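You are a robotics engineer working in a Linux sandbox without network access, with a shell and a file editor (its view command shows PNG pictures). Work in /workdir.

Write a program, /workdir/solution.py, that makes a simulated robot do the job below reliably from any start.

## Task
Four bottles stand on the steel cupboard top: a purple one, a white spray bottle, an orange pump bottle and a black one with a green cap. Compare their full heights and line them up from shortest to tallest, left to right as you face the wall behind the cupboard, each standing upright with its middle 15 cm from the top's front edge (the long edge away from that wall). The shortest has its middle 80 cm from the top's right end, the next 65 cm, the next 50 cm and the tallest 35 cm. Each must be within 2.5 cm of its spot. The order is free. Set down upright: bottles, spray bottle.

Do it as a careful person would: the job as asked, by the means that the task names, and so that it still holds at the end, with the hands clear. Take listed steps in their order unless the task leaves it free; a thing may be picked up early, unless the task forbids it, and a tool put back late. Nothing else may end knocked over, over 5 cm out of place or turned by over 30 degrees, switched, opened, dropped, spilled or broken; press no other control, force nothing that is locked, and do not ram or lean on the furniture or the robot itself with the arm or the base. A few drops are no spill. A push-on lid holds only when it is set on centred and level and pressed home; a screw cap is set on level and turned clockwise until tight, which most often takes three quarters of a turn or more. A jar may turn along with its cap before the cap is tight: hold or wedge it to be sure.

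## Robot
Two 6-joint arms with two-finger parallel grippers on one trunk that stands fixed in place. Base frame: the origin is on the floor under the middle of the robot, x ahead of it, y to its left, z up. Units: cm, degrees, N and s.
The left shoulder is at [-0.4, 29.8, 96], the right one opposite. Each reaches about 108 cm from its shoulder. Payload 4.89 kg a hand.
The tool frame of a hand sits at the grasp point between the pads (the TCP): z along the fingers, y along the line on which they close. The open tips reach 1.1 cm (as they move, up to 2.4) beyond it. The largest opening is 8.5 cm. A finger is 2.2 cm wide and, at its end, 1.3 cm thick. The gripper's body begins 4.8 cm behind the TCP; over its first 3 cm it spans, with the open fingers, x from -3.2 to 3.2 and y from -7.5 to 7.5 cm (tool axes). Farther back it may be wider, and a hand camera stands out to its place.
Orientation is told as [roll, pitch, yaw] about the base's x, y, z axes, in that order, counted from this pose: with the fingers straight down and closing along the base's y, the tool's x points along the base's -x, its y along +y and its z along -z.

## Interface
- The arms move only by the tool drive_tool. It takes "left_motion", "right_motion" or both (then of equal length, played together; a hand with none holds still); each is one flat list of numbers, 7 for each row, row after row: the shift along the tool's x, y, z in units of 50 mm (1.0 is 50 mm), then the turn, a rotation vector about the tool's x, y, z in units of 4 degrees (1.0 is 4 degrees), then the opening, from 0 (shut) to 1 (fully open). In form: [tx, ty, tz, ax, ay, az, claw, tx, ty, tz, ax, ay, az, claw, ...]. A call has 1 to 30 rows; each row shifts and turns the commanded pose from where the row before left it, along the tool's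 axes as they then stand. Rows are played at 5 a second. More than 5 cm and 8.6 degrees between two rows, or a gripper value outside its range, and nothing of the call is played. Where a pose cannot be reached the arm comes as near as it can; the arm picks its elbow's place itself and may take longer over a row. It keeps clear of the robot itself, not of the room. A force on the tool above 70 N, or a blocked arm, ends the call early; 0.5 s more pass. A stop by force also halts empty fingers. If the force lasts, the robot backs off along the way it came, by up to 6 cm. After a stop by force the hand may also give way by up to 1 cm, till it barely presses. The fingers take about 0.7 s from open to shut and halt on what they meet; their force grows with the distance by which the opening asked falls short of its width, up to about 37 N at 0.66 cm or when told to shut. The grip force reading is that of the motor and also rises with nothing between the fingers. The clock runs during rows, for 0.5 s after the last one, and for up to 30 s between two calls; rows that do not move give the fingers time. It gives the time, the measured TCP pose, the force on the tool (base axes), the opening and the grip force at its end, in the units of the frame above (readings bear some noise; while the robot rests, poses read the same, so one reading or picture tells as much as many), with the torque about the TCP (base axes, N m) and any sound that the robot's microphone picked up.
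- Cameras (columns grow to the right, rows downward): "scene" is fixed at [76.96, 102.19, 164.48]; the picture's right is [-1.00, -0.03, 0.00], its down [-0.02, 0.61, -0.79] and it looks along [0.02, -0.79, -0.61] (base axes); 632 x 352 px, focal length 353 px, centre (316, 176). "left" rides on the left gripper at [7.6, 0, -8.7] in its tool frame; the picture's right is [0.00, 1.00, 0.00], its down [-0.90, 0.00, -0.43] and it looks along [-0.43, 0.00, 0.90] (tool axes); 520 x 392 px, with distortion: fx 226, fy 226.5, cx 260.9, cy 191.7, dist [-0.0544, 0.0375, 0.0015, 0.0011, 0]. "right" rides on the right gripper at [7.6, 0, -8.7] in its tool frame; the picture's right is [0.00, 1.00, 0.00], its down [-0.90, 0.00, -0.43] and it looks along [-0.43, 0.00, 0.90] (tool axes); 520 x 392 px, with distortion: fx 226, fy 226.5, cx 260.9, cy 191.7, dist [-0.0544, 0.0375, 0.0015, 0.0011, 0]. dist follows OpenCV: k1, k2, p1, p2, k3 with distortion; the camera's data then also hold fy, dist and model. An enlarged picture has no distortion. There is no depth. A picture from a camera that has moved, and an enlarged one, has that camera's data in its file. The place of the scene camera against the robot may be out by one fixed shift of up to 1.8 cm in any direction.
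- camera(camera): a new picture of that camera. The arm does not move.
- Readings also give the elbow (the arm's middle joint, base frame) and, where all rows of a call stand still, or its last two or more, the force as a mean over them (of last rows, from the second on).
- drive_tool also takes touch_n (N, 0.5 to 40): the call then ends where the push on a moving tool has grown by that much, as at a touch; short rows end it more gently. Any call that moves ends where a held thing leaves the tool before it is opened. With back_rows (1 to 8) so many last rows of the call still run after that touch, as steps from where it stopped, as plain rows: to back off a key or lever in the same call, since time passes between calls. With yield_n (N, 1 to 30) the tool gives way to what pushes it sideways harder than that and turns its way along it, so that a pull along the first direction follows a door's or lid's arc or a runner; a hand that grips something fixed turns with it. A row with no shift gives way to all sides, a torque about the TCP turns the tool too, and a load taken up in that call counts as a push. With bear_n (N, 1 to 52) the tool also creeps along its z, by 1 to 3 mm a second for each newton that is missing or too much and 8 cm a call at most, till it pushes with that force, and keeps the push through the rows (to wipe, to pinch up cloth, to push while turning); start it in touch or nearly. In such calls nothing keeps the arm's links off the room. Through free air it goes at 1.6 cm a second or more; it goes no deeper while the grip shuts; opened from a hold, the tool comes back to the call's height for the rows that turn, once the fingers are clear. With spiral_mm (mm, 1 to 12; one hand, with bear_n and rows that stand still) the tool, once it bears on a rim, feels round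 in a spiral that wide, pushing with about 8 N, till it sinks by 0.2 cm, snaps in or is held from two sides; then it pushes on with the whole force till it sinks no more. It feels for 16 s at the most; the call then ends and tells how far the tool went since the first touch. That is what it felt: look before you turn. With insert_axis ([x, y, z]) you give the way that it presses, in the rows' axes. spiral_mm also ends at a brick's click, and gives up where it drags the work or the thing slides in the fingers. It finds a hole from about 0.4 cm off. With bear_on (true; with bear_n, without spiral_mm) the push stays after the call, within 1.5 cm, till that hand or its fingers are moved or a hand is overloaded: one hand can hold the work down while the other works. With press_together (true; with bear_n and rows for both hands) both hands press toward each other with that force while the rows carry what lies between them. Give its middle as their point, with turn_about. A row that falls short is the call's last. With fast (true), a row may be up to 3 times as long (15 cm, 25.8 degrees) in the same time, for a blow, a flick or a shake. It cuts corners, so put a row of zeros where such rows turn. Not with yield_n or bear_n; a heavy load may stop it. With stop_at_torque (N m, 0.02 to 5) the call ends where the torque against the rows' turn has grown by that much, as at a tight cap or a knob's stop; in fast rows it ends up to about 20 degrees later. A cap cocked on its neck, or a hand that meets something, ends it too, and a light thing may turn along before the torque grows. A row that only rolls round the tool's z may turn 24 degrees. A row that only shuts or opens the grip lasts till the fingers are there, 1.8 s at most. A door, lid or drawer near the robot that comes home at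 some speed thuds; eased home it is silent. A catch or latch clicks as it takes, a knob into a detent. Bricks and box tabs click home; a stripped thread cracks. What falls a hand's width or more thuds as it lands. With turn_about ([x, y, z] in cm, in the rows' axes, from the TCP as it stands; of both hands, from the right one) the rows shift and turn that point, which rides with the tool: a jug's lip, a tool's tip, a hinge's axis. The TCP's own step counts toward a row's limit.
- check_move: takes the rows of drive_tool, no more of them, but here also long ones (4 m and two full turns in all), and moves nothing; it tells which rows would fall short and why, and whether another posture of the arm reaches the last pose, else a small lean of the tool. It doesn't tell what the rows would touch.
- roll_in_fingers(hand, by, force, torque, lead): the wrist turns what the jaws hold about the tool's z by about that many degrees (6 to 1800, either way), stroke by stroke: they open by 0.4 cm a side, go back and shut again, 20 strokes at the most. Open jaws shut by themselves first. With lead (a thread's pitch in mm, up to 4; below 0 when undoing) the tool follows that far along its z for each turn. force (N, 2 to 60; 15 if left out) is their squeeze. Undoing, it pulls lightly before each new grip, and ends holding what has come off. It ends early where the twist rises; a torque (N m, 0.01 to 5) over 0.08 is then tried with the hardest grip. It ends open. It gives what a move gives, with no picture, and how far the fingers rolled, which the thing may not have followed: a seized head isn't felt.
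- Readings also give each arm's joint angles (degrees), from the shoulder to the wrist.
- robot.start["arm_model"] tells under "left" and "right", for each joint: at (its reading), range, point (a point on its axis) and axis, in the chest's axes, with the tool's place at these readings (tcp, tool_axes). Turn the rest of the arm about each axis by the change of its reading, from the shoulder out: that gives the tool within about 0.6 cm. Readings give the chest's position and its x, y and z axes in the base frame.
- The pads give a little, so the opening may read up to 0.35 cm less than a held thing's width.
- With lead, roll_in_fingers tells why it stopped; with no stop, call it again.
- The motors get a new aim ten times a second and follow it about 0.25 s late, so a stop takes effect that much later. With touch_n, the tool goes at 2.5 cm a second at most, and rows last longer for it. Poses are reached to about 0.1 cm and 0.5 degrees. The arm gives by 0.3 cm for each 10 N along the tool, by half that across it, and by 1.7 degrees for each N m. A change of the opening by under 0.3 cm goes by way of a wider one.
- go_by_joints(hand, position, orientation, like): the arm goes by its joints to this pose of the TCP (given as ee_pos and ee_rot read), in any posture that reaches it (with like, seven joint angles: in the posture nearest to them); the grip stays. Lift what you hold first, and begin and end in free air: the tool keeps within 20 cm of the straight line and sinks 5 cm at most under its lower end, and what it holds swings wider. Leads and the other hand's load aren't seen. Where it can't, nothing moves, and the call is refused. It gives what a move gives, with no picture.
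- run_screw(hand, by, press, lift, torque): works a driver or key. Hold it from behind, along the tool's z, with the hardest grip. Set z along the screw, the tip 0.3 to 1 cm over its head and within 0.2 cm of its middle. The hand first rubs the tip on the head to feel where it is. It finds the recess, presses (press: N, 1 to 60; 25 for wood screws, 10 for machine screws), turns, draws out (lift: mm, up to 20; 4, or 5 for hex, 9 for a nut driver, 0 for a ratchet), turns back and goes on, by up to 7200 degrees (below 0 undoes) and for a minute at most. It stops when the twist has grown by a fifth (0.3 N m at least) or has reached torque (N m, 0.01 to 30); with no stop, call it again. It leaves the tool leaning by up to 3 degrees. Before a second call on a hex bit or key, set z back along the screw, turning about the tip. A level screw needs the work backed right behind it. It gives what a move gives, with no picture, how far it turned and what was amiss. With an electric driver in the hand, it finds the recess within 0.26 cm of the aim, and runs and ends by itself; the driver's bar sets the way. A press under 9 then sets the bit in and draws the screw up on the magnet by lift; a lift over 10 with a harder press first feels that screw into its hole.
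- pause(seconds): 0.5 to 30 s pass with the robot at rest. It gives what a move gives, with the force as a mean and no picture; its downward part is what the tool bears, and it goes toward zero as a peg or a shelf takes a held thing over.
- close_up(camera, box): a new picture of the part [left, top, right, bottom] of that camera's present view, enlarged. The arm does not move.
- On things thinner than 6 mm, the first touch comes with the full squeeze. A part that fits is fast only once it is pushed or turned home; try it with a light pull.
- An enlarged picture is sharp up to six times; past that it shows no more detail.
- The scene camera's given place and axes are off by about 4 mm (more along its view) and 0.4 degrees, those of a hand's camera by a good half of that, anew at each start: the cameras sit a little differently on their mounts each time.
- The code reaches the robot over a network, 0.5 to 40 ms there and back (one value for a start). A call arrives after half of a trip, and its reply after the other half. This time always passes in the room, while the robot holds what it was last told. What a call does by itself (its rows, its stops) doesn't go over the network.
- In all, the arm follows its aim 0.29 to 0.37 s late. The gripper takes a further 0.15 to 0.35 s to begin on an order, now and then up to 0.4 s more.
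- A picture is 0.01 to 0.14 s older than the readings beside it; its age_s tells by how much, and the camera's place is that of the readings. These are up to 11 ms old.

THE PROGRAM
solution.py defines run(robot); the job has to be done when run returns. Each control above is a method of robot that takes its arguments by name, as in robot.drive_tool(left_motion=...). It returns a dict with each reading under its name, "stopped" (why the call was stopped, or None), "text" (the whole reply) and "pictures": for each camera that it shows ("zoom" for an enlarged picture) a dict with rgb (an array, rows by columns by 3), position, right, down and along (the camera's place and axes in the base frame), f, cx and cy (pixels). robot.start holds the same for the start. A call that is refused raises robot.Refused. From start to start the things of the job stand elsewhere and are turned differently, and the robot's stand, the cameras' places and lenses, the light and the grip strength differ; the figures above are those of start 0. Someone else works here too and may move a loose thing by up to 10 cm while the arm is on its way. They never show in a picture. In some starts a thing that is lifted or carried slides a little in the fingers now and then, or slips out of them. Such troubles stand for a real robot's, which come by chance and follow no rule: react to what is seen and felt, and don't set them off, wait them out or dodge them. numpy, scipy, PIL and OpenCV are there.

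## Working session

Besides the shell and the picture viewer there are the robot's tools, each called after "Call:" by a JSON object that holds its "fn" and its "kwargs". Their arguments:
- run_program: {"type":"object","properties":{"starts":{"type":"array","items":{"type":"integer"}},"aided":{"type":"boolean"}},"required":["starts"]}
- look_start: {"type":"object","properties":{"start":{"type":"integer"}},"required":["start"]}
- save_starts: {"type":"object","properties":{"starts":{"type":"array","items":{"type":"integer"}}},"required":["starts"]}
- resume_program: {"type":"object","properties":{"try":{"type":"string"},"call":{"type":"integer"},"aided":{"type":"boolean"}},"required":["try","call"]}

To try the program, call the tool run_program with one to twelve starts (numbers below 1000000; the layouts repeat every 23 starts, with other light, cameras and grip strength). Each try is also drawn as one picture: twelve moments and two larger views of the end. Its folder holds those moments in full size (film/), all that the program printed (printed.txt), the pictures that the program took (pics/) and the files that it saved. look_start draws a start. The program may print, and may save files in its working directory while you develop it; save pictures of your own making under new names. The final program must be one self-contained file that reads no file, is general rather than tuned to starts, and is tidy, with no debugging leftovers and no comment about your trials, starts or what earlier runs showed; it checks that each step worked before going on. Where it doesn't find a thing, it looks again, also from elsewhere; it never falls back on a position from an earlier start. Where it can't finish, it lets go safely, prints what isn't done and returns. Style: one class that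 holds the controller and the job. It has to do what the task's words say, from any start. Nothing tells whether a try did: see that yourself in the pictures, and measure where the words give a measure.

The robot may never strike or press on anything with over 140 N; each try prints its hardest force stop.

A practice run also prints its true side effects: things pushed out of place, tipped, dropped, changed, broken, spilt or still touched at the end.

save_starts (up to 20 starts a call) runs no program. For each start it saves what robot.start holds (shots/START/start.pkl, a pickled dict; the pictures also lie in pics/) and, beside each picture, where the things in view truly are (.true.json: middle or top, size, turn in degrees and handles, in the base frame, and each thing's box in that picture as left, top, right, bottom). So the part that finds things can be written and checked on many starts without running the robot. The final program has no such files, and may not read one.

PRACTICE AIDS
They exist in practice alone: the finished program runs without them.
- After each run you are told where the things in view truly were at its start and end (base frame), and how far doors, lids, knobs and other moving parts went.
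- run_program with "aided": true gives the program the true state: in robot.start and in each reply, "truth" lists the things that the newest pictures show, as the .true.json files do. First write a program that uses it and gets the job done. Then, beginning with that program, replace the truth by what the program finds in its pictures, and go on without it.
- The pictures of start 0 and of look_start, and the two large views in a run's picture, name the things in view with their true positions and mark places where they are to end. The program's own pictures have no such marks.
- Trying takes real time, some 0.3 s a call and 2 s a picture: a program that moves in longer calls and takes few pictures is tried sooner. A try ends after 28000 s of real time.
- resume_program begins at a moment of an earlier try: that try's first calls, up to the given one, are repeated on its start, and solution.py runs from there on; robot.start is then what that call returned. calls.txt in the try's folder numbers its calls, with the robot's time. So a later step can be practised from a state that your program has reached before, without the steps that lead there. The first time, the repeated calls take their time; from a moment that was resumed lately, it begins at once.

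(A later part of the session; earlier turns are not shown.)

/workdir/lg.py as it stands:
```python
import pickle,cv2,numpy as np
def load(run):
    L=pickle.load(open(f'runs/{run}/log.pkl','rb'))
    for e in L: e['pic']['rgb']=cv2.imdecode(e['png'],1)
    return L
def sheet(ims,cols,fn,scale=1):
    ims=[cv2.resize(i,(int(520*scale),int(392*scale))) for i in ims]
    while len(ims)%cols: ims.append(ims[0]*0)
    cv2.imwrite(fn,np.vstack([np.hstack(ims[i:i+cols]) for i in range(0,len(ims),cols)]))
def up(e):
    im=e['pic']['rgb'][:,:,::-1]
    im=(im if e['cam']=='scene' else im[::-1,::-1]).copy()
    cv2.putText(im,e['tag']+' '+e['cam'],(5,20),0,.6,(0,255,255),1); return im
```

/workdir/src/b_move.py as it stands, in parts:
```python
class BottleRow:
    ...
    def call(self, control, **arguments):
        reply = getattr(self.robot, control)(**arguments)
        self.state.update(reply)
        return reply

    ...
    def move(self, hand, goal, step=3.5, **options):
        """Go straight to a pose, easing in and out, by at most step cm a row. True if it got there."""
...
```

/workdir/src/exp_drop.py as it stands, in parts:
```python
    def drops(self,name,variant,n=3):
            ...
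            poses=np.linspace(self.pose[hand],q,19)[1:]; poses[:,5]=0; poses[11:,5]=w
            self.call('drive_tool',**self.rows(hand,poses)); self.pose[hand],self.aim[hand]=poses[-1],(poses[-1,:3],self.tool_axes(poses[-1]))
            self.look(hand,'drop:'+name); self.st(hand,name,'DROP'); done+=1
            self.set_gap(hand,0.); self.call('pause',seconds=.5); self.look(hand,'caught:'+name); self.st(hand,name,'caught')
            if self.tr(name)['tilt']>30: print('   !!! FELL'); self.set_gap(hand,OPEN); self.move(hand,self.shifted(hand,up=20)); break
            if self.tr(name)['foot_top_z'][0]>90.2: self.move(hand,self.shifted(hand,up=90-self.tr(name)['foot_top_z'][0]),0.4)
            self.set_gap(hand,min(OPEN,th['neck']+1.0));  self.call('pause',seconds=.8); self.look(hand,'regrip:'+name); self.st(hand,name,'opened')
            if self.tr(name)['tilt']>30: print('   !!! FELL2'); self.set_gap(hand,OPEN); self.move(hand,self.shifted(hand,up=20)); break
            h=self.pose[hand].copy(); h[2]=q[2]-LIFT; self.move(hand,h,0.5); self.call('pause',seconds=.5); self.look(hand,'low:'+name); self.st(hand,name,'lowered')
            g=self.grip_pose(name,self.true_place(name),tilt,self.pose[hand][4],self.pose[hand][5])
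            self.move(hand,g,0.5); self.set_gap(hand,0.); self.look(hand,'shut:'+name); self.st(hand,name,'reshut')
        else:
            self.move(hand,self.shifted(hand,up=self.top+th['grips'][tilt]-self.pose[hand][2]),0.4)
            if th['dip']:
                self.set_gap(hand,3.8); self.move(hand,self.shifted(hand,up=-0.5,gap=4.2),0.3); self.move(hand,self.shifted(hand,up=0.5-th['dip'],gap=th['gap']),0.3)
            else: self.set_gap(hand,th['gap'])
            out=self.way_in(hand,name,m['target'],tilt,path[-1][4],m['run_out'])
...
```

Call:
{"fn": "run_program", "kwargs": {"starts": [5,8,10,16], "aided": true}}

```text
start 5: the program ran to its end; ended at 117 s after 74 calls; force stops 2, the hardest at 75 N; side effects: spilled 4 ml or g; something was spilt; picture: runs/009_start5/film.png
truly, at the start (base frame, cm): hand wash bottle middle [66.8, -21.3, 96.8], turned 90.0 degrees; steel cupboard top top [84.2, 5.0, 90.0], turned -90.0 degrees; black disinfectant bottle middle [95.6, -31.7, 99.5], turned 62.0 degrees; bathroom cleaner bottle middle [80.2, 29.0, 101.5], turned 90.0 degrees; spray bottle middle [82.5, -17.4, 103.5], turned 90.0 degrees; hand wash bottle pump middle [66.8, -22.3, 105.8], slid to -0.0 (shut 0.0, open 1.3); bottle cap middle [80.2, 29.0, 111.6], turned 90.0 degrees
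truly, at the end (base frame, cm): hand wash bottle middle [68.0, 23.9, 96.8], turned 178.0 degrees; steel cupboard top top [84.2, 5.0, 90.0], turned -90.0 degrees; black disinfectant bottle middle [95.6, -31.7, 99.5], turned 62.0 degrees; bathroom cleaner bottle middle [80.2, 29.0, 101.5], turned 90.0 degrees; spray bottle middle [82.5, -17.4, 103.5], turned 90.0 degrees; hand wash bottle pump middle [69.0, 23.8, 105.8], slid to -0.0 (shut 0.0, open 1.3); bottle cap middle [80.2, 29.0, 111.6], turned 90.0 degrees; spray bottle trigger middle [82.5, -21.0, 112.5], turned to -0.0 degrees (shut 0.0, open 20.0)
truly, parts that move: hand wash bottle pump slides from 0 (shut) to 13 (open) mm: -0 at the start, -0 to 11.5 on the way, -0 at the end; spray bottle trigger turns from 0 (shut) to 20 (open) degrees: -0 at the start, -0 to -0 on the way, -0 at the end

start 8: the program ran to its end; ended at 236 s after 148 calls; force stops 0; side effects: none; picture: runs/009_start8/film.png
truly, at the start (base frame, cm): hand wash bottle middle [74.8, 0.2, 96.8], turned 90.0 degrees; steel cupboard top top [84.2, 0.0, 90.0], turned -90.0 degrees; black disinfectant bottle middle [81.0, -23.6, 99.5], turned 60.0 degrees; bathroom cleaner bottle middle [85.2, 55.8, 101.5], turned 90.0 degrees; spray bottle middle [99.3, 33.8, 103.5], turned 90.0 degrees; hand wash bottle pump middle [74.8, -0.8, 105.8], slid to -0.0 (shut 0.0, open 1.3); bottle cap middle [85.2, 55.8, 111.6], turned 90.0 degrees; bottle cap middle [81.0, -23.6, 108.4], turned 60.0 degrees; spray bottle trigger middle [99.3, 30.2, 112.5], turned to -0.0 degrees (shut 0.0, open 20.0)
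truly, at the end (base frame, cm): hand wash bottle middle [76.3, -12.0, 96.8], turned 116.0 degrees; steel cupboard top top [84.2, 0.0, 90.0], turned -90.0 degrees; black disinfectant bottle middle [81.0, -23.6, 99.5], turned 60.0 degrees; bathroom cleaner bottle middle [85.2, 55.8, 101.5], turned 90.0 degrees; spray bottle middle [68.7, -25.2, 103.5], turned 80.0 degrees; spray bottle trigger middle [68.0, -28.8, 112.5], turned to -0.0 degrees (shut 0.0, open 20.0); hand wash bottle pump middle [76.7, -12.9, 105.8], slid to -0.0 (shut 0.0, open 1.3); bottle cap middle [81.0, -23.6, 108.4], turned 60.0 degrees
truly, parts that move: hand wash bottle pump slides from 0 (shut) to 13 (open) mm: -0 at the start, -0 to 0.7 on the way, -0 at the end; spray bottle trigger turns from 0 (shut) to 20 (open) degrees: -0 at the start, -0 to 1.9 on the way, -0 at the end

start 10: the program ran to its end; ended at 224 s after 149 calls; force stops 0; side effects: none; picture: runs/009_start10/film.png
truly, at the start (base frame, cm): hand wash bottle middle [99.8, -25.2, 96.8], turned 90.0 degrees; steel cupboard top top [84.2, 10.0, 90.0], turned -90.0 degrees; black disinfectant bottle middle [96.3, -42.3, 99.5], turned -124.0 degrees; bathroom cleaner bottle middle [78.4, 49.1, 101.5], turned 90.0 degrees; spray bottle middle [86.2, -5.2, 103.5], turned 90.0 degrees; spray bottle trigger middle [86.2, -8.8, 112.5], turned to -0.0 degrees (shut 0.0, open 20.0)
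truly, at the end (base frame, cm): hand wash bottle middle [69.2, 29.8, 96.8], turned 155.0 degrees; steel cupboard top top [84.2, 10.0, 90.0], turned -90.0 degrees; black disinfectant bottle middle [96.3, -42.3, 99.5], turned -124.0 degrees; bathroom cleaner bottle middle [78.4, 49.1, 101.5], turned 90.0 degrees; spray bottle middle [67.5, -12.6, 103.5], turned 84.0 degrees; spray bottle trigger middle [67.1, -16.2, 112.5], turned to -0.0 degrees (shut 0.0, open 20.0); hand wash bottle pump middle [70.1, 29.3, 105.8], slid to -0.0 (shut 0.0, open 1.3)
truly, parts that move: spray bottle trigger turns from 0 (shut) to 20 (open) degrees: -0 at the start, -0 to -0 on the way, -0 at the end; hand wash bottle pump slides from 0 (shut) to 13 (open) mm: -0 at the start, -0 to 0.4 on the way, -0 at the end

start 16: the program ran to its end; ended at 125 s after 80 calls; force stops 0; side effects: none; picture: runs/009_start16/film.png
truly, at the start (base frame, cm): hand wash bottle middle [81.8, -22.0, 96.8], turned 90.0 degrees; steel cupboard top top [89.2, 0.0, 90.0], turned -90.0 degrees; black disinfectant bottle middle [98.8, -8.2, 99.5], turned -66.0 degrees; bathroom cleaner bottle middle [103.0, 36.2, 101.5], turned 90.0 degrees; spray bottle middle [96.1, 30.0, 103.5], turned 90.0 degrees
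truly, at the end (base frame, cm): hand wash bottle middle [81.8, -22.0, 96.8], turned 90.0 degrees; steel cupboard top top [89.2, 0.0, 90.0], turned -90.0 degrees; black disinfectant bottle middle [98.8, -8.2, 99.5], turned -66.0 degrees; bathroom cleaner bottle middle [103.0, 36.2, 101.5], turned 90.0 degrees; spray bottle middle [73.8, -25.4, 103.5], turned 78.0 degrees; spray bottle trigger middle [73.0, -29.0, 112.5], turned to -0.0 degrees (shut 0.0, open 20.0); hand wash bottle pump middle [81.8, -23.0, 105.8], slid to -0.0 (shut 0.0, open 1.3)
truly, parts that move: hand wash bottle pump slides from 0 (shut) to 13 (open) mm: -0 at the start, -0 to -0 on the way, -0 at the end; spray bottle trigger turns from 0 (shut) to 20 (open) degrees: -0 at the start, -0 to -0 on the way, -0 at the end
```

```bash
cd /workdir; for s in 5 8 10 16; do echo == $s; grep -v '^ *$' runs/009_start$s/printed.txt | grep -E 'VARIANT|DROP|caught|opened|lowered|FELL|reshut' | sed -E 's/tcp \[[^]]*\] err \[[^]]*\] //' | cut -c1-200; done
```

```text
== 5
VARIANT spray {'grips': {22: 19.1}} None
VARIANT pump {'grips': {33: 12.2}} ('left', 33, np.float64(0.0))
   DROP     t=33.4 F [-0.8, -0.4, -0.2] T [-0.01, -0.02, -0.01] gap 3.23 0.6 | rel [ 1.7 -1.8] foot 89.8 hang 15.8 tilt 12 yaw 126.0 
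   caught   t=36.0 F [0.1, 0.9, -0.2] T [-0.01, -0.01, -0.02] gap 0.01 16.2 | rel [ 1.9 -1.9] foot 89.9 hang 15.7 tilt 12 yaw 126.0 
   opened   t=38.9 F [-0.3, 1.0, 1.0] T [0.0, 0.01, -0.01] gap 4.02 0.0 | rel [ 1.8 -2.9] foot 89.7 hang 16.0 tilt 9 yaw 126.0 
   lowered  t=42.7 F [-0.7, 0.9, -0.1] T [-0.02, 0.01, -0.01] gap 4.02 0.4 | rel [ 2.3 -1.7] foot 89.8 hang 12.4 tilt 15 yaw 126.0 
   reshut   t=46.4 F [0.2, -0.7, -0.2] T [-0.03, 0.02, -0.01] gap 3.12 19.0 | rel [-1.3 -0.4] foot 89.8 hang 12.2 tilt 5 yaw 127.0 
   DROP     t=52.9 F [1.6, -1.8, 3.6] T [-0.27, -0.1, 0.0] gap 3.55 5.3 | rel [ 1.1 -2.6] foot 89.5 hang 16.4 tilt 19 yaw 152.0 
   caught   t=55.5 F [1.0, -1.3, 2.6] T [-0.17, -0.07, 0.04] gap 2.45 19.8 | rel [ 0.8 -1.7] foot 89.8 hang 16.0 tilt 11 yaw 173.0 
   opened   t=58.2 F [0.8, -0.3, 2.6] T [-0.06, -0.07, -0.06] gap 3.98 0.5 | rel [ 0.8 -2.1] foot 89.8 hang 15.9 tilt 8 yaw 173.0 
   lowered  t=62.7 F [9.5, -4.8, 60.8] T [-1.23, -0.79, 0.04] gap 4.48 7.6 | rel [ 0.8 -2. ] foot 89.8 hang 15.6 tilt 8 yaw 174.0 
   reshut   t=65.5 F [1.3, -2.4, 5.3] T [-0.33, -0.16, -0.02] gap 2.39 19.7 | rel [ 1.  -1.4] foot 89.9 hang 15.8 tilt 9 yaw 174.0 
   DROP     t=69.8 F [-0.4, -1.0, 2.4] T [-0.13, -0.04, -0.01] gap 2.67 2.5 | rel [ 0.4 -3. ] foot 89.7 hang 16.1 tilt 20 yaw 176.0 
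   caught   t=72.9 F [1.1, -1.9, 4.5] T [-0.4, -0.2, -0.01] gap 2.43 18.8 | rel [ 0.3 -2.3] foot 89.7 hang 16.2 tilt 16 yaw 177.0 
   opened   t=76.2 F [-0.5, 0.8, 0.2] T [0.01, 0.04, 0.0] gap 4.03 0.2 | rel [-0.1 -2.6] foot 89.9 hang 16.0 tilt 12 yaw 177.0 
   lowered  t=80.8 F [4.0, 3.3, 31.5] T [-0.32, 0.32, 0.02] gap 6.68 4.3 | rel [-1.6 -2. ] foot 89.4 hang 14.4 tilt 23 yaw 177.0 
   reshut   t=89.2 F [-1.3, -0.5, 11.3] T [-0.1, 0.36, 0.01] gap 2.98 7.9 | rel [-1.  -1.5] foot 89.5 hang 14.2 tilt 23 yaw 171.0 
== 8
VARIANT spray {'grips': {22: 19.1}} ('left', 22, np.float64(0.0))
   DROP     t=38.6 F [-0.7, -0.3, -2.0] T [-0.08, -0.02, -0.01] gap 3.39 2.2 | rel [-0.2  0.6] foot 90.0 hang 22.5 tilt 8 yaw 80.0 
   caught   t=41.3 F [0.6, 0.3, -1.6] T [-0.1, -0.07, -0.03] gap 3.39 20.8 | rel [-0.2  0.6] foot 90.0 hang 22.5 tilt 8 yaw 80.0 
   opened   t=43.9 F [0.2, 0.2, -8.4] T [-0.09, -0.01, 0.01] gap 3.67 0.1 | rel [-0.1  0.7] foot 90.0 hang 22.5 tilt 8 yaw 80.0 
   lowered  t=47.7 F [0.8, 1.0, 0.8] T [0.02, 0.02, 0.01] gap 3.86 1.0 | rel [-0.5  0.7] foot 89.7 hang 19.6 tilt 7 yaw 80.0 
   reshut   t=50.6 F [-0.3, 3.6, 1.2] T [0.2, -0.02, -0.02] gap 3.1 22.0 | rel [-0.3  0.1] foot 89.8 hang 19.4 tilt 5 yaw 80.0 
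   DROP     t=57.6 F [-0.5, 0.7, -1.8] T [-0.16, -0.01, -0.01] gap 3.53 6.2 | rel [0.3 1.2] foot 89.6 hang 23.0 tilt 11 yaw 77.0 
   caught   t=60.3 F [0.3, -0.7, -2.2] T [-0.16, 0.02, 0.0] gap 3.53 21.0 | rel [0.3 1.2] foot 89.6 hang 23.0 tilt 11 yaw 77.0 
   opened   t=63.2 F [0.2, -0.3, 0.2] T [-0.18, -0.01, 0.01] gap 3.81 3.4 | rel [0.4 1.1] foot 89.5 hang 23.2 tilt 11 yaw 74.0 
   lowered  t=65.5 F [0.2, 0.8, -0.5] T [-0.02, -0.01, 0.02] gap 3.72 0.1 | rel [0.4 1.1] foot 89.5 hang 23.1 tilt 11 yaw 76.0 
   reshut   t=69.4 F [1.3, 3.2, 4.7] T [0.29, -0.02, 0.03] gap 3.07 22.0 | rel [-0.2  0. ] foot 89.8 hang 19.4 tilt 5 yaw 76.0 
   DROP     t=76.9 F [-1.0, -0.2, -7.5] T [-0.08, -0.02, -0.02] gap 3.28 0.5 | rel [0.1 0. ] foot 90.6 hang 22.1 tilt 5 yaw 74.0 
   caught   t=79.3 F [0.0, 0.6, -8.0] T [-0.04, -0.04, -0.01] gap 3.36 20.8 | rel [0.2 0.2] foot 90.3 hang 22.4 tilt 5 yaw 74.0 
   opened   t=83.2 F [0.1, 0.2, -5.2] T [-0.1, 0.01, 0.0] gap 3.66 0.1 | rel [0.2 0.2] foot 89.8 hang 22.4 tilt 6 yaw 74.0 
   lowered  t=86.7 F [0.2, 1.5, 3.0] T [0.07, -0.02, 0.0] gap 3.85 1.1 | rel [0.1 0.3] foot 89.8 hang 19.4 tilt 5 yaw 74.0 
   reshut   t=90.1 F [0.4, 0.4, 3.7] T [0.06, -0.03, 0.01] gap 3.17 21.8 | rel [ 0. -0.] foot 89.8 hang 19.3 tilt 5 yaw 74.0 
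VARIANT pump {'grips': {33: 12.2}} ('left', 33, np.float64(0.0))
   DROP     t=152.4 F [-0.6, -1.7, 0.6] T [-0.17, 0.03, 0.03] gap 3.81 12.9 | rel [ 0.9 -2.7] foot 89.5 hang 16.3 tilt 21 yaw 110.0 
   caught   t=154.9 F [1.3, -0.9, -0.6] T [-0.08, 0.01, -0.01] gap 3.81 20.4 | rel [ 0.9 -2.5] foot 89.5 hang 16.3 tilt 21 yaw 110.0 
   opened   t=157.8 F [-0.6, -1.0, -0.7] T [-0.04, 0.0, 0.01] gap 3.99 0.4 | rel [ 0.9 -2.6] foot 89.5 hang 16.3 tilt 20 yaw 110.0 
   lowered  t=161.5 F [0.2, -0.5, 0.0] T [-0.01, -0.01, 0.01] gap 3.99 0.1 | rel [ 0.9 -5. ] foot 90.0 hang 12.1 tilt 0 yaw 109.0 
   reshut   t=166.3 F [-0.1, 0.9, -0.5] T [0.03, 0.0, -0.02] gap 0.01 17.7 | rel [ 0.8 -4.6] foot 90.0 hang 12.2 tilt 0 yaw 113.0 
   DROP     t=172.7 F [0.5, -0.4, -0.8] T [-0.01, 0.01, -0.03] gap 0.21 0.0 | rel [  3.6 -16.2] foot 90.0 hang 15.5 tilt 0 yaw 113.0 
   caught   t=175.2 F [-0.2, -0.6, -0.2] T [-0.01, 0.0, -0.02] gap 0.02 18.2 | rel [  3.6 -16.2] foot 90.0 hang 15.5 tilt 0 yaw 113.0 
   opened   t=177.8 F [-0.7, 0.0, -0.1] T [-0.03, 0.0, -0.04] gap 3.99 0.1 | rel [  3.6 -16.2] foot 90.0 hang 15.5 tilt 0 yaw 113.0 
   lowered  t=181.6 F [0.1, 0.3, -0.3] T [-0.04, 0.01, 0.01] gap 3.99 0.1 | rel [  3.6 -16.2] foot 90.0 hang 12.0 tilt 0 yaw 113.0 
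   reshut   t=191.6 F [-0.1, 0.8, 0.7] T [-0.03, 0.03, -0.01] gap 0.0 18.2 | rel [ 0.7 -4.8] foot 90.0 hang 12.1 tilt 0 yaw 112.0 
   DROP     t=197.9 F [-0.3, 0.9, 0.6] T [-0.04, 0.03, 0.0] gap 0.22 0.1 | rel [  6.5 -27.6] foot 90.0 hang 15.7 tilt 0 yaw 112.0 
   caught   t=200.5 F [-0.9, 0.5, 0.6] T [0.01, 0.02, 0.0] gap 0.02 18.0 | rel [  6.6 -27.6] foot 90.0 hang 15.7 tilt 0 yaw 112.0 
   opened   t=203.3 F [-0.5, -0.1, -0.6] T [-0.01, -0.04, -0.01] gap 4.0 0.1 | rel [  6.6 -27.6] foot 90.0 hang 15.7 tilt 0 yaw 112.0 
   lowered  t=207.1 F [0.0, -0.3, 0.4] T [0.0, 0.05, 0.02] gap 4.0 0.0 | rel [  6.4 -27.6] foot 90.0 hang 12.1 tilt 0 yaw 112.0 
   reshut   t=221.7 F [0.1, 0.1, 0.0] T [-0.01, -0.02, -0.02] gap 0.01 17.4 | rel [ 1.1 -4.7] foot 90.0 hang 12.3 tilt 0 yaw 113.0 
== 10
VARIANT spray {'grips': {22: 19.1}} ('left', 22, np.float64(0.0))
   DROP     t=35.1 F [-0.3, 2.1, -0.6] T [0.28, -0.06, 0.02] gap 3.48 8.9 | rel [1.2 1.2] foot 89.6 hang 23.1 tilt 10 yaw 81.0 
   caught   t=37.4 F [0.6, 2.4, -0.8] T [0.34, -0.06, 0.03] gap 3.48 25.8 | rel [1.3 1.2] foot 89.6 hang 23.1 tilt 10 yaw 81.0 
   opened   t=40.2 F [-0.3, 0.9, -0.3] T [0.01, 0.0, 0.01] gap 3.82 0.1 | rel [1.2 1.1] foot 89.6 hang 23.0 tilt 10 yaw 81.0 
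   lowered  t=43.9 F [1.2, 2.5, 7.6] T [0.19, -0.13, 0.05] gap 3.86 1.7 | rel [0.8 0.6] foot 89.7 hang 19.9 tilt 11 yaw 81.0 
   reshut   t=46.8 F [-0.2, 3.1, 4.7] T [0.16, -0.04, -0.02] gap 3.27 26.8 | rel [ 0.4 -0.1] foot 89.8 hang 19.3 tilt 4 yaw 83.0 
   DROP     t=53.1 F [1.2, 1.4, 0.2] T [0.16, -0.18, -0.02] gap 3.51 8.0 | rel [0.5 1.5] foot 89.5 hang 23.1 tilt 13 yaw 79.0 
   caught   t=55.4 F [0.5, 1.2, -0.2] T [0.25, -0.14, 0.02] gap 3.51 25.8 | rel [0.5 1.5] foot 89.5 hang 23.1 tilt 13 yaw 79.0 
   opened   t=58.2 F [-0.8, 2.1, -0.4] T [0.04, 0.01, 0.0] gap 3.76 0.1 | rel [0.5 1.5] foot 89.5 hang 23.1 tilt 13 yaw 79.0 
   lowered  t=61.9 F [0.3, 1.9, 15.5] T [0.36, -0.15, -0.01] gap 3.94 3.2 | rel [0.4 1.1] foot 89.5 hang 20.3 tilt 14 yaw 79.0 
   reshut   t=64.3 F [0.1, 2.1, -0.4] T [0.06, 0.04, 0.01] gap 3.01 26.3 | rel [0.1 0. ] foot 89.8 hang 19.7 tilt 4 yaw 83.0 
   DROP     t=70.6 F [-0.1, -0.2, -6.0] T [-0.08, -0.07, -0.02] gap 3.59 10.4 | rel [0.3 1.5] foot 89.5 hang 23.2 tilt 13 yaw 77.0 
   caught   t=72.8 F [1.4, 0.8, -5.7] T [-0.03, -0.07, 0.01] gap 3.59 26.8 | rel [0.2 1.4] foot 89.5 hang 23.2 tilt 13 yaw 77.0 
   opened   t=76.5 F [0.2, 0.6, -0.5] T [-0.01, -0.01, 0.01] gap 3.75 0.0 | rel [0.3 1.4] foot 89.5 hang 23.2 tilt 13 yaw 77.0 
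   lowered  t=80.2 F [0.9, 2.9, 9.0] T [0.22, -0.11, -0.02] gap 3.84 1.2 | rel [0.3 0.8] foot 89.4 hang 20.2 tilt 15 yaw 77.0 
   reshut   t=83.0 F [0.6, 4.5, 7.9] T [0.55, -0.1, 0.0] gap 3.75 22.8 | rel [0.1 0.6] foot 89.5 hang 19.8 tilt 13 yaw 78.0 
VARIANT pump {'grips': {33: 12.2}} ('right', 33, np.float64(10.0))
   DROP     t=123.6 F [0.2, -1.1, 0.3] T [0.03, 0.07, -0.01] gap 3.38 6.2 | rel [ 0.9 -1.7] foot 89.6 hang 16.0 tilt 17 yaw 101.0 
   caught   t=125.9 F [-0.2, -0.5, 0.3] T [0.07, -0.01, 0.04] gap 2.96 24.7 | rel [ 0.2 -0.8] foot 89.9 hang 15.7 tilt 14 yaw 104.0 
   opened   t=128.4 F [0.1, -0.9, 0.5] T [0.01, 0.0, 0.0] gap 3.99 0.2 | rel [ 2.1 -1.6] foot 89.7 hang 16.0 tilt 10 yaw 113.0 
   lowered  t=132.1 F [0.0, -0.4, -0.2] T [-0.01, 0.04, 0.0] gap 3.96 0.1 | rel [ 3.2 -2.2] foot 89.8 hang 12.3 tilt 12 yaw 113.0 
   reshut   t=136.0 F [-0.3, -0.1, 0.0] T [0.04, 0.01, 0.0] gap 3.04 26.7 | rel [-1.3 -0.3] foot 89.9 hang 12.4 tilt 3 yaw 117.0 
   DROP     t=142.3 F [0.2, 0.1, -3.7] T [0.02, -0.02, 0.0] gap 3.32 0.5 | rel [ 0.4 -1. ] foot 90.5 hang 15.2 tilt 9 yaw 127.0 
   caught   t=145.4 F [-0.2, 0.1, 0.0] T [0.05, 0.01, 0.01] gap 3.22 22.7 | rel [ 0.5 -1. ] foot 90.6 hang 15.2 tilt 9 yaw 127.0 
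   opened   t=150.3 F [0.7, 0.2, -0.6] T [0.0, -0.01, 0.01] gap 4.03 0.4 | rel [ 0.9 -1.2] foot 89.7 hang 15.5 tilt 8 yaw 132.0 
   lowered  t=153.7 F [0.5, -4.4, 14.1] T [-0.32, -0.18, -0.01] gap 4.15 3.1 | rel [ 1.1 -1. ] foot 89.7 hang 13.2 tilt 9 yaw 132.0 
   reshut   t=156.8 F [0.7, -0.7, 5.7] T [-0.13, -0.09, -0.05] gap 3.41 26.1 | rel [0.3 0.1] foot 89.8 hang 12.4 tilt 7 yaw 131.0 
   DROP     t=163.1 F [0.1, -1.0, 0.1] T [0.02, -0.01, 0.0] gap 3.24 0.0 | rel [ 4.4 -1.3] foot 90.0 hang 15.5 tilt 0 yaw 150.0 
   caught   t=165.6 F [0.2, 0.5, -0.3] T [0.0, 0.04, 0.03] gap 0.0 22.0 | rel [ 4.3 -1.4] foot 90.0 hang 15.5 tilt 0 yaw 150.0 
   opened   t=168.3 F [-0.8, 0.8, 0.2] T [0.0, -0.01, -0.05] gap 4.02 0.1 | rel [ 4.3 -1.4] foot 90.0 hang 15.5 tilt 0 yaw 150.0 
   lowered  t=172.0 F [-0.2, 0.3, 0.2] T [0.01, -0.02, 0.01] gap 4.02 0.1 | rel [ 4.4 -1.4] foot 90.0 hang 12.1 tilt 0 yaw 150.0 
   reshut   t=176.5 F [0.2, -1.0, 0.7] T [0.02, -0.01, -0.01] gap 3.03 26.7 | rel [ 0.1 -0. ] foot 90.0 hang 12.3 tilt 1 yaw 155.0 
== 16
VARIANT spray {'grips': {22: 19.1}} ('left', 22, np.float64(0.0))
   DROP     t=37.3 F [0.2, 1.5, 0.4] T [0.11, -0.06, 0.03] gap 3.56 5.3 | rel [0.5 1.5] foot 89.5 hang 23.2 tilt 12 yaw 75.0 
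   caught   t=39.6 F [0.8, 0.8, -0.3] T [0.24, -0.15, -0.01] gap 3.56 29.2 | rel [0.5 1.4] foot 89.5 hang 23.2 tilt 12 yaw 75.0 
   opened   t=42.5 F [0.4, 0.9, -2.8] T [0.04, 0.01, -0.02] gap 3.75 0.0 | rel [0.5 1.4] foot 89.5 hang 23.2 tilt 13 yaw 75.0 
   lowered  t=46.2 F [1.8, 2.3, 8.5] T [0.26, -0.18, 0.0] gap 3.87 2.1 | rel [0.7 0.8] foot 89.4 hang 20.3 tilt 15 yaw 76.0 
   reshut   t=49.9 F [0.3, 3.2, 6.3] T [0.26, -0.07, 0.01] gap 3.18 29.7 | rel [0.4 0. ] foot 89.7 hang 19.6 tilt 8 yaw 76.0 
   DROP     t=57.9 F [-0.2, 1.2, -2.5] T [0.04, -0.03, -0.01] gap 3.54 0.7 | rel [1.  1.6] foot 89.5 hang 23.1 tilt 13 yaw 75.0 
   caught   t=60.2 F [0.2, 1.4, 0.3] T [0.13, -0.05, 0.05] gap 3.54 30.7 | rel [1.  1.7] foot 89.5 hang 23.1 tilt 13 yaw 75.0 
   opened   t=63.1 F [0.2, 0.9, -1.2] T [0.03, -0.02, 0.02] gap 3.75 0.1 | rel [1.  1.5] foot 89.5 hang 23.1 tilt 13 yaw 76.0 
   lowered  t=66.8 F [0.7, 2.0, 15.2] T [0.42, -0.17, 0.01] gap 3.96 5.0 | rel [0.7 1.2] foot 89.5 hang 20.5 tilt 15 yaw 77.0 
   reshut   t=70.0 F [1.4, 5.4, 11.3] T [0.66, -0.17, 0.01] gap 3.64 29.9 | rel [0.2 0.4] foot 89.6 hang 19.6 tilt 10 yaw 78.0 
   DROP     t=78.0 F [-1.1, -0.1, -2.0] T [-0.09, -0.03, 0.04] gap 3.41 3.3 | rel [-0.2  0.6] foot 89.7 hang 22.5 tilt 8 yaw 80.0 
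   caught   t=80.3 F [-0.8, -0.2, -2.0] T [-0.09, -0.01, 0.01] gap 3.41 29.7 | rel [-0.1  0.6] foot 89.7 hang 22.5 tilt 7 yaw 81.0 
   opened   t=83.1 F [0.7, 0.7, -1.3] T [0.0, -0.03, 0.01] gap 3.66 0.1 | rel [0.2 0.7] foot 89.6 hang 22.8 tilt 8 yaw 75.0 
   lowered  t=86.8 F [-0.2, 1.8, 4.6] T [0.09, -0.04, 0.01] gap 3.8 1.2 | rel [-0.   0.5] foot 89.6 hang 19.7 tilt 9 yaw 75.0 
   reshut   t=89.6 F [-0.7, 2.3, 2.6] T [0.15, -0.03, 0.01] gap 3.19 31.1 | rel [-0.1 -0.1] foot 89.9 hang 19.0 tilt 3 yaw 76.0 
VARIANT pump {'grips': {33: 12.2}} None
```

```bash
cd /workdir; python3 -c "
import lg
L=lg.load('009_start16')+lg.load('009_start10')
S=[e for e in L if e['tag'].split(':')[0] in ('in','shut','drop','regrip','low')]
ims=[lg.up(e) for e in S[:6]+S[14:20]]
lg.sheet(ims,3,'v/s2.png',0.9)
"
```

```text
(no output)
```

View /workdir/v/s2.png

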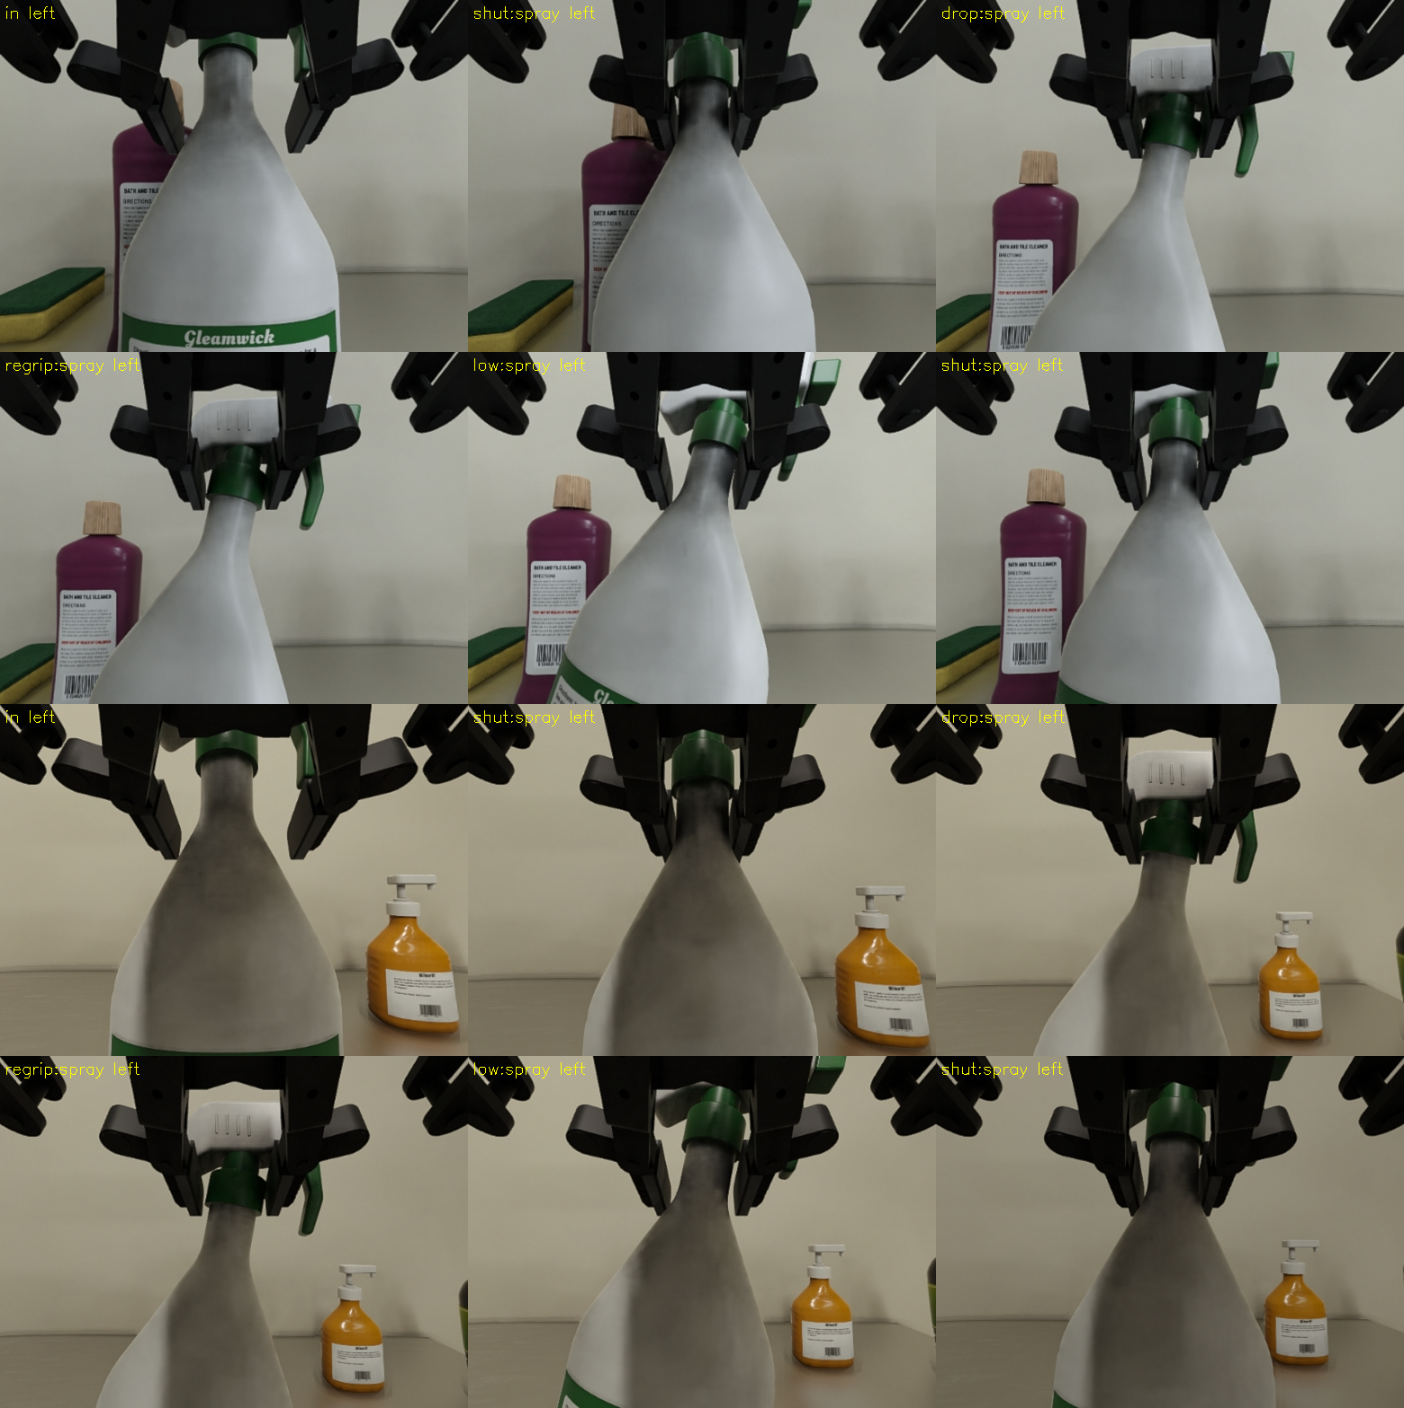

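```bash
cd /workdir; cat > mkexp.sh <<'EOF'
cat src/a_head.py src/b_move.py src/c_arm.py src/d_plan.py src/dev_common.py src/exp_drop.py > solution.py; echo "VARIANTS=$1" >> solution.py; python3 -c "import solution"
EOF
python3 - <<'EOF'
s=open('/workdir/src/exp_drop.py').read()
s=s.replace("self.move(hand,h,0.5); self.call('pause'","self.move(hand,h,0.5,touch_n=3.); self.call('pause'")
open('/workdir/src/exp_drop.py','w').write(s)
EOF
sh mkexp.sh "[('spray',dict(grips={0:18.7},dip=0.7)),('pump',dict(grips={38:5.0},neck=7.8,gap=8.5,nozzle=(60,120)))]"
```

```text
(no output)
```

Call:
{"fn": "run_program", "kwargs": {"starts": [5,8,10,16,2,20], "aided": true}}

```text
start 5: the program ran to its end; ended at 114 s after 75 calls; force stops 0; side effects: none; picture: runs/010_start5/film.png
truly, at the start (base frame, cm): hand wash bottle middle [66.8, -21.3, 96.8], turned 90.0 degrees; steel cupboard top top [84.2, 5.0, 90.0], turned -90.0 degrees; black disinfectant bottle middle [95.6, -31.7, 99.5], turned 62.0 degrees; bathroom cleaner bottle middle [80.2, 29.0, 101.5], turned 90.0 degrees; spray bottle middle [82.5, -17.4, 103.5], turned 90.0 degrees; hand wash bottle pump middle [66.8, -22.3, 105.8], slid to -0.0 (shut 0.0, open 1.3); bottle cap middle [80.2, 29.0, 111.6], turned 90.0 degrees
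truly, at the end (base frame, cm): hand wash bottle middle [69.3, 25.1, 96.8], turned 167.0 degrees; steel cupboard top top [84.2, 5.0, 90.0], turned -90.0 degrees; black disinfectant bottle middle [95.6, -31.7, 99.5], turned 62.0 degrees; bathroom cleaner bottle middle [80.2, 29.0, 101.5], turned 90.0 degrees; spray bottle middle [82.5, -17.4, 103.5], turned 90.0 degrees; hand wash bottle pump middle [70.3, 24.9, 105.8], slid to -0.0 (shut 0.0, open 1.3); bottle cap middle [80.2, 29.0, 111.6], turned 90.0 degrees; spray bottle trigger middle [82.5, -21.0, 112.5], turned to -0.0 degrees (shut 0.0, open 20.0)
truly, parts that move: hand wash bottle pump slides from 0 (shut) to 13 (open) mm: -0 at the start, -0 to -0 on the way, -0 at the end; spray bottle trigger turns from 0 (shut) to 20 (open) degrees: -0 at the start, -0 to -0 on the way, -0 at the end

start 8: the program ran to its end; ended at 208 s after 146 calls; force stops 0; side effects: none; picture: runs/010_start8/film.png
truly, at the start (base frame, cm): hand wash bottle middle [74.8, 0.2, 96.8], turned 90.0 degrees; steel cupboard top top [84.2, 0.0, 90.0], turned -90.0 degrees; black disinfectant bottle middle [81.0, -23.6, 99.5], turned 60.0 degrees; bathroom cleaner bottle middle [85.2, 55.8, 101.5], turned 90.0 degrees; spray bottle middle [99.3, 33.8, 103.5], turned 90.0 degrees; hand wash bottle pump middle [74.8, -0.8, 105.8], slid to -0.0 (shut 0.0, open 1.3); bottle cap middle [85.2, 55.8, 111.6], turned 90.0 degrees; bottle cap middle [81.0, -23.6, 108.4], turned 60.0 degrees; spray bottle trigger middle [99.3, 30.2, 112.5], turned to -0.0 degrees (shut 0.0, open 20.0)
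truly, at the end (base frame, cm): hand wash bottle middle [69.7, 20.0, 96.8], turned 81.0 degrees; steel cupboard top top [84.2, 0.0, 90.0], turned -90.0 degrees; black disinfectant bottle middle [81.0, -23.6, 99.5], turned 60.0 degrees; bathroom cleaner bottle middle [85.2, 55.8, 101.5], turned 90.0 degrees; spray bottle middle [69.7, -25.4, 103.5], turned 89.0 degrees; spray bottle trigger middle [69.7, -29.1, 112.5], turned to -0.0 degrees (shut 0.0, open 20.0); hand wash bottle pump middle [69.6, 19.0, 105.8], slid to -0.0 (shut 0.0, open 1.3); bottle cap middle [81.0, -23.6, 108.4], turned 60.0 degrees
truly, parts that move: hand wash bottle pump slides from 0 (shut) to 13 (open) mm: -0 at the start, -0 to -0 on the way, -0 at the end; spray bottle trigger turns from 0 (shut) to 20 (open) degrees: -0 at the start, -0 to -0 on the way, -0 at the end

start 10: the program ran to its end; ended at 100 s after 74 calls; force stops 0; side effects: spray tipped; spray on the floor; bucket was pushed out of place; spray was dropped, not set down; picture: runs/010_start10/film.png
truly, at the start (base frame, cm): hand wash bottle middle [99.8, -25.2, 96.8], turned 90.0 degrees; steel cupboard top top [84.2, 10.0, 90.0], turned -90.0 degrees; black disinfectant bottle middle [96.3, -42.3, 99.5], turned -124.0 degrees; bathroom cleaner bottle middle [78.4, 49.1, 101.5], turned 90.0 degrees; spray bottle middle [86.2, -5.2, 103.5], turned 90.0 degrees; spray bottle trigger middle [86.2, -8.8, 112.5], turned to -0.0 degrees (shut 0.0, open 20.0)
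truly, at the end (base frame, cm): hand wash bottle middle [99.8, -25.2, 96.8], turned 90.0 degrees; steel cupboard top top [84.2, 10.0, 90.0], turned -90.0 degrees; black disinfectant bottle middle [96.3, -42.3, 99.5], turned -124.0 degrees; bathroom cleaner bottle middle [78.4, 49.1, 101.5], turned 90.0 degrees
truly, parts that move: spray bottle trigger turns from 0 (shut) to 20 (open) degrees: -0 at the start, -0 to -0 on the way, -0 at the end; hand wash bottle pump slides from 0 (shut) to 13 (open) mm: -0 at the start, -0 to -0 on the way, -0 at the end

start 16: the program ran to its end; ended at 122 s after 80 calls; force stops 0; side effects: none; picture: runs/010_start16/film.png
truly, at the start (base frame, cm): hand wash bottle middle [81.8, -22.0, 96.8], turned 90.0 degrees; steel cupboard top top [89.2, 0.0, 90.0], turned -90.0 degrees; black disinfectant bottle middle [98.8, -8.2, 99.5], turned -66.0 degrees; bathroom cleaner bottle middle [103.0, 36.2, 101.5], turned 90.0 degrees; spray bottle middle [96.1, 30.0, 103.5], turned 90.0 degrees
truly, at the end (base frame, cm): hand wash bottle middle [81.8, -22.0, 96.8], turned 90.0 degrees; steel cupboard top top [89.2, 0.0, 90.0], turned -90.0 degrees; black disinfectant bottle middle [98.8, -8.2, 99.5], turned -66.0 degrees; bathroom cleaner bottle middle [103.0, 36.2, 101.5], turned 90.0 degrees; spray bottle middle [73.0, -25.3, 103.5], turned 99.0 degrees; spray bottle trigger middle [73.5, -28.9, 112.5], turned to -0.0 degrees (shut 0.0, open 20.0); hand wash bottle pump middle [81.8, -23.0, 105.8], slid to -0.0 (shut 0.0, open 1.3)
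truly, parts that move: hand wash bottle pump slides from 0 (shut) to 13 (open) mm: -0 at the start, -0 to -0 on the way, -0 at the end; spray bottle trigger turns from 0 (shut) to 20 (open) degrees: -0 at the start, -0 to -0 on the way, -0 at the end

start 2: the program ran to its end; ended at 249 s after 157 calls; force stops 0; side effects: none; picture: runs/010_start2/film.png
truly, at the start (base frame, cm): hand wash bottle middle [101.6, -19.6, 96.8], turned 90.0 degrees; steel cupboard top top [84.2, 5.0, 90.0], turned -90.0 degrees; black disinfectant bottle middle [81.5, -15.6, 99.5], turned 72.0 degrees; bathroom cleaner bottle middle [85.0, 36.8, 101.5], turned 90.0 degrees; spray bottle middle [89.0, 8.4, 103.5], turned 90.0 degrees; bottle cap middle [81.5, -15.6, 108.4], turned 72.0 degrees; bottle cap middle [85.0, 36.8, 111.6], turned 90.0 degrees
truly, at the end (base frame, cm): hand wash bottle middle [69.3, 25.2, 96.8], turned 28.0 degrees; steel cupboard top top [84.2, 5.0, 90.0], turned -90.0 degrees; black disinfectant bottle middle [81.5, -15.6, 99.5], turned 72.0 degrees; bathroom cleaner bottle middle [85.0, 36.8, 101.5], turned 90.0 degrees; spray bottle middle [69.6, -20.0, 103.5], turned 95.0 degrees; spray bottle trigger middle [70.0, -23.6, 112.5], turned to -0.0 degrees (shut 0.0, open 20.0); hand wash bottle pump middle [68.5, 24.7, 105.8], slid to -0.0 (shut 0.0, open 1.3); bottle cap middle [81.5, -15.6, 108.4], turned 72.0 degrees
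truly, parts that move: spray bottle trigger turns from 0 (shut) to 20 (open) degrees: -0 at the start, -0 to -0 on the way, -0 at the end; hand wash bottle pump slides from 0 (shut) to 13 (open) mm: -0 at the start, -0 to 9.1 on the way, -0 at the end

start 20: the program ran to its end; ended at 208 s after 146 calls; force stops 0; side effects: none; picture: runs/010_start20/film.png
truly, at the start (base frame, cm): hand wash bottle middle [75.7, -8.0, 96.8], turned 90.0 degrees; steel cupboard top top [84.2, 0.0, 90.0], turned -90.0 degrees; black disinfectant bottle middle [92.0, -14.9, 99.5], turned -15.0 degrees; bathroom cleaner bottle middle [95.3, 31.3, 101.5], turned 90.0 degrees; spray bottle middle [85.1, 18.0, 103.5], turned 90.0 degrees; spray bottle trigger middle [85.1, 14.4, 112.5], turned to -0.0 degrees (shut 0.0, open 20.0); hand wash bottle pump middle [75.7, -9.0, 105.8], slid to -0.0 (shut 0.0, open 1.3)
truly, at the end (base frame, cm): hand wash bottle middle [69.2, 20.0, 96.8], turned 82.0 degrees; steel cupboard top top [84.2, 0.0, 90.0], turned -90.0 degrees; black disinfectant bottle middle [92.0, -14.9, 99.5], turned -15.0 degrees; bathroom cleaner bottle middle [95.3, 31.3, 101.5], turned 90.0 degrees; spray bottle middle [69.1, -24.7, 103.5], turned 90.0 degrees; spray bottle trigger middle [69.1, -28.3, 112.5], turned to -0.0 degrees (shut 0.0, open 20.0); hand wash bottle pump middle [69.0, 19.0, 105.8], slid to -0.0 (shut 0.0, open 1.3)
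truly, parts that move: spray bottle trigger turns from 0 (shut) to 20 (open) degrees: -0 at the start, -0 to -0 on the way, -0 at the end; hand wash bottle pump slides from 0 (shut) to 13 (open) mm: -0 at the start, -0 to -0 on the way, -0 at the end
```

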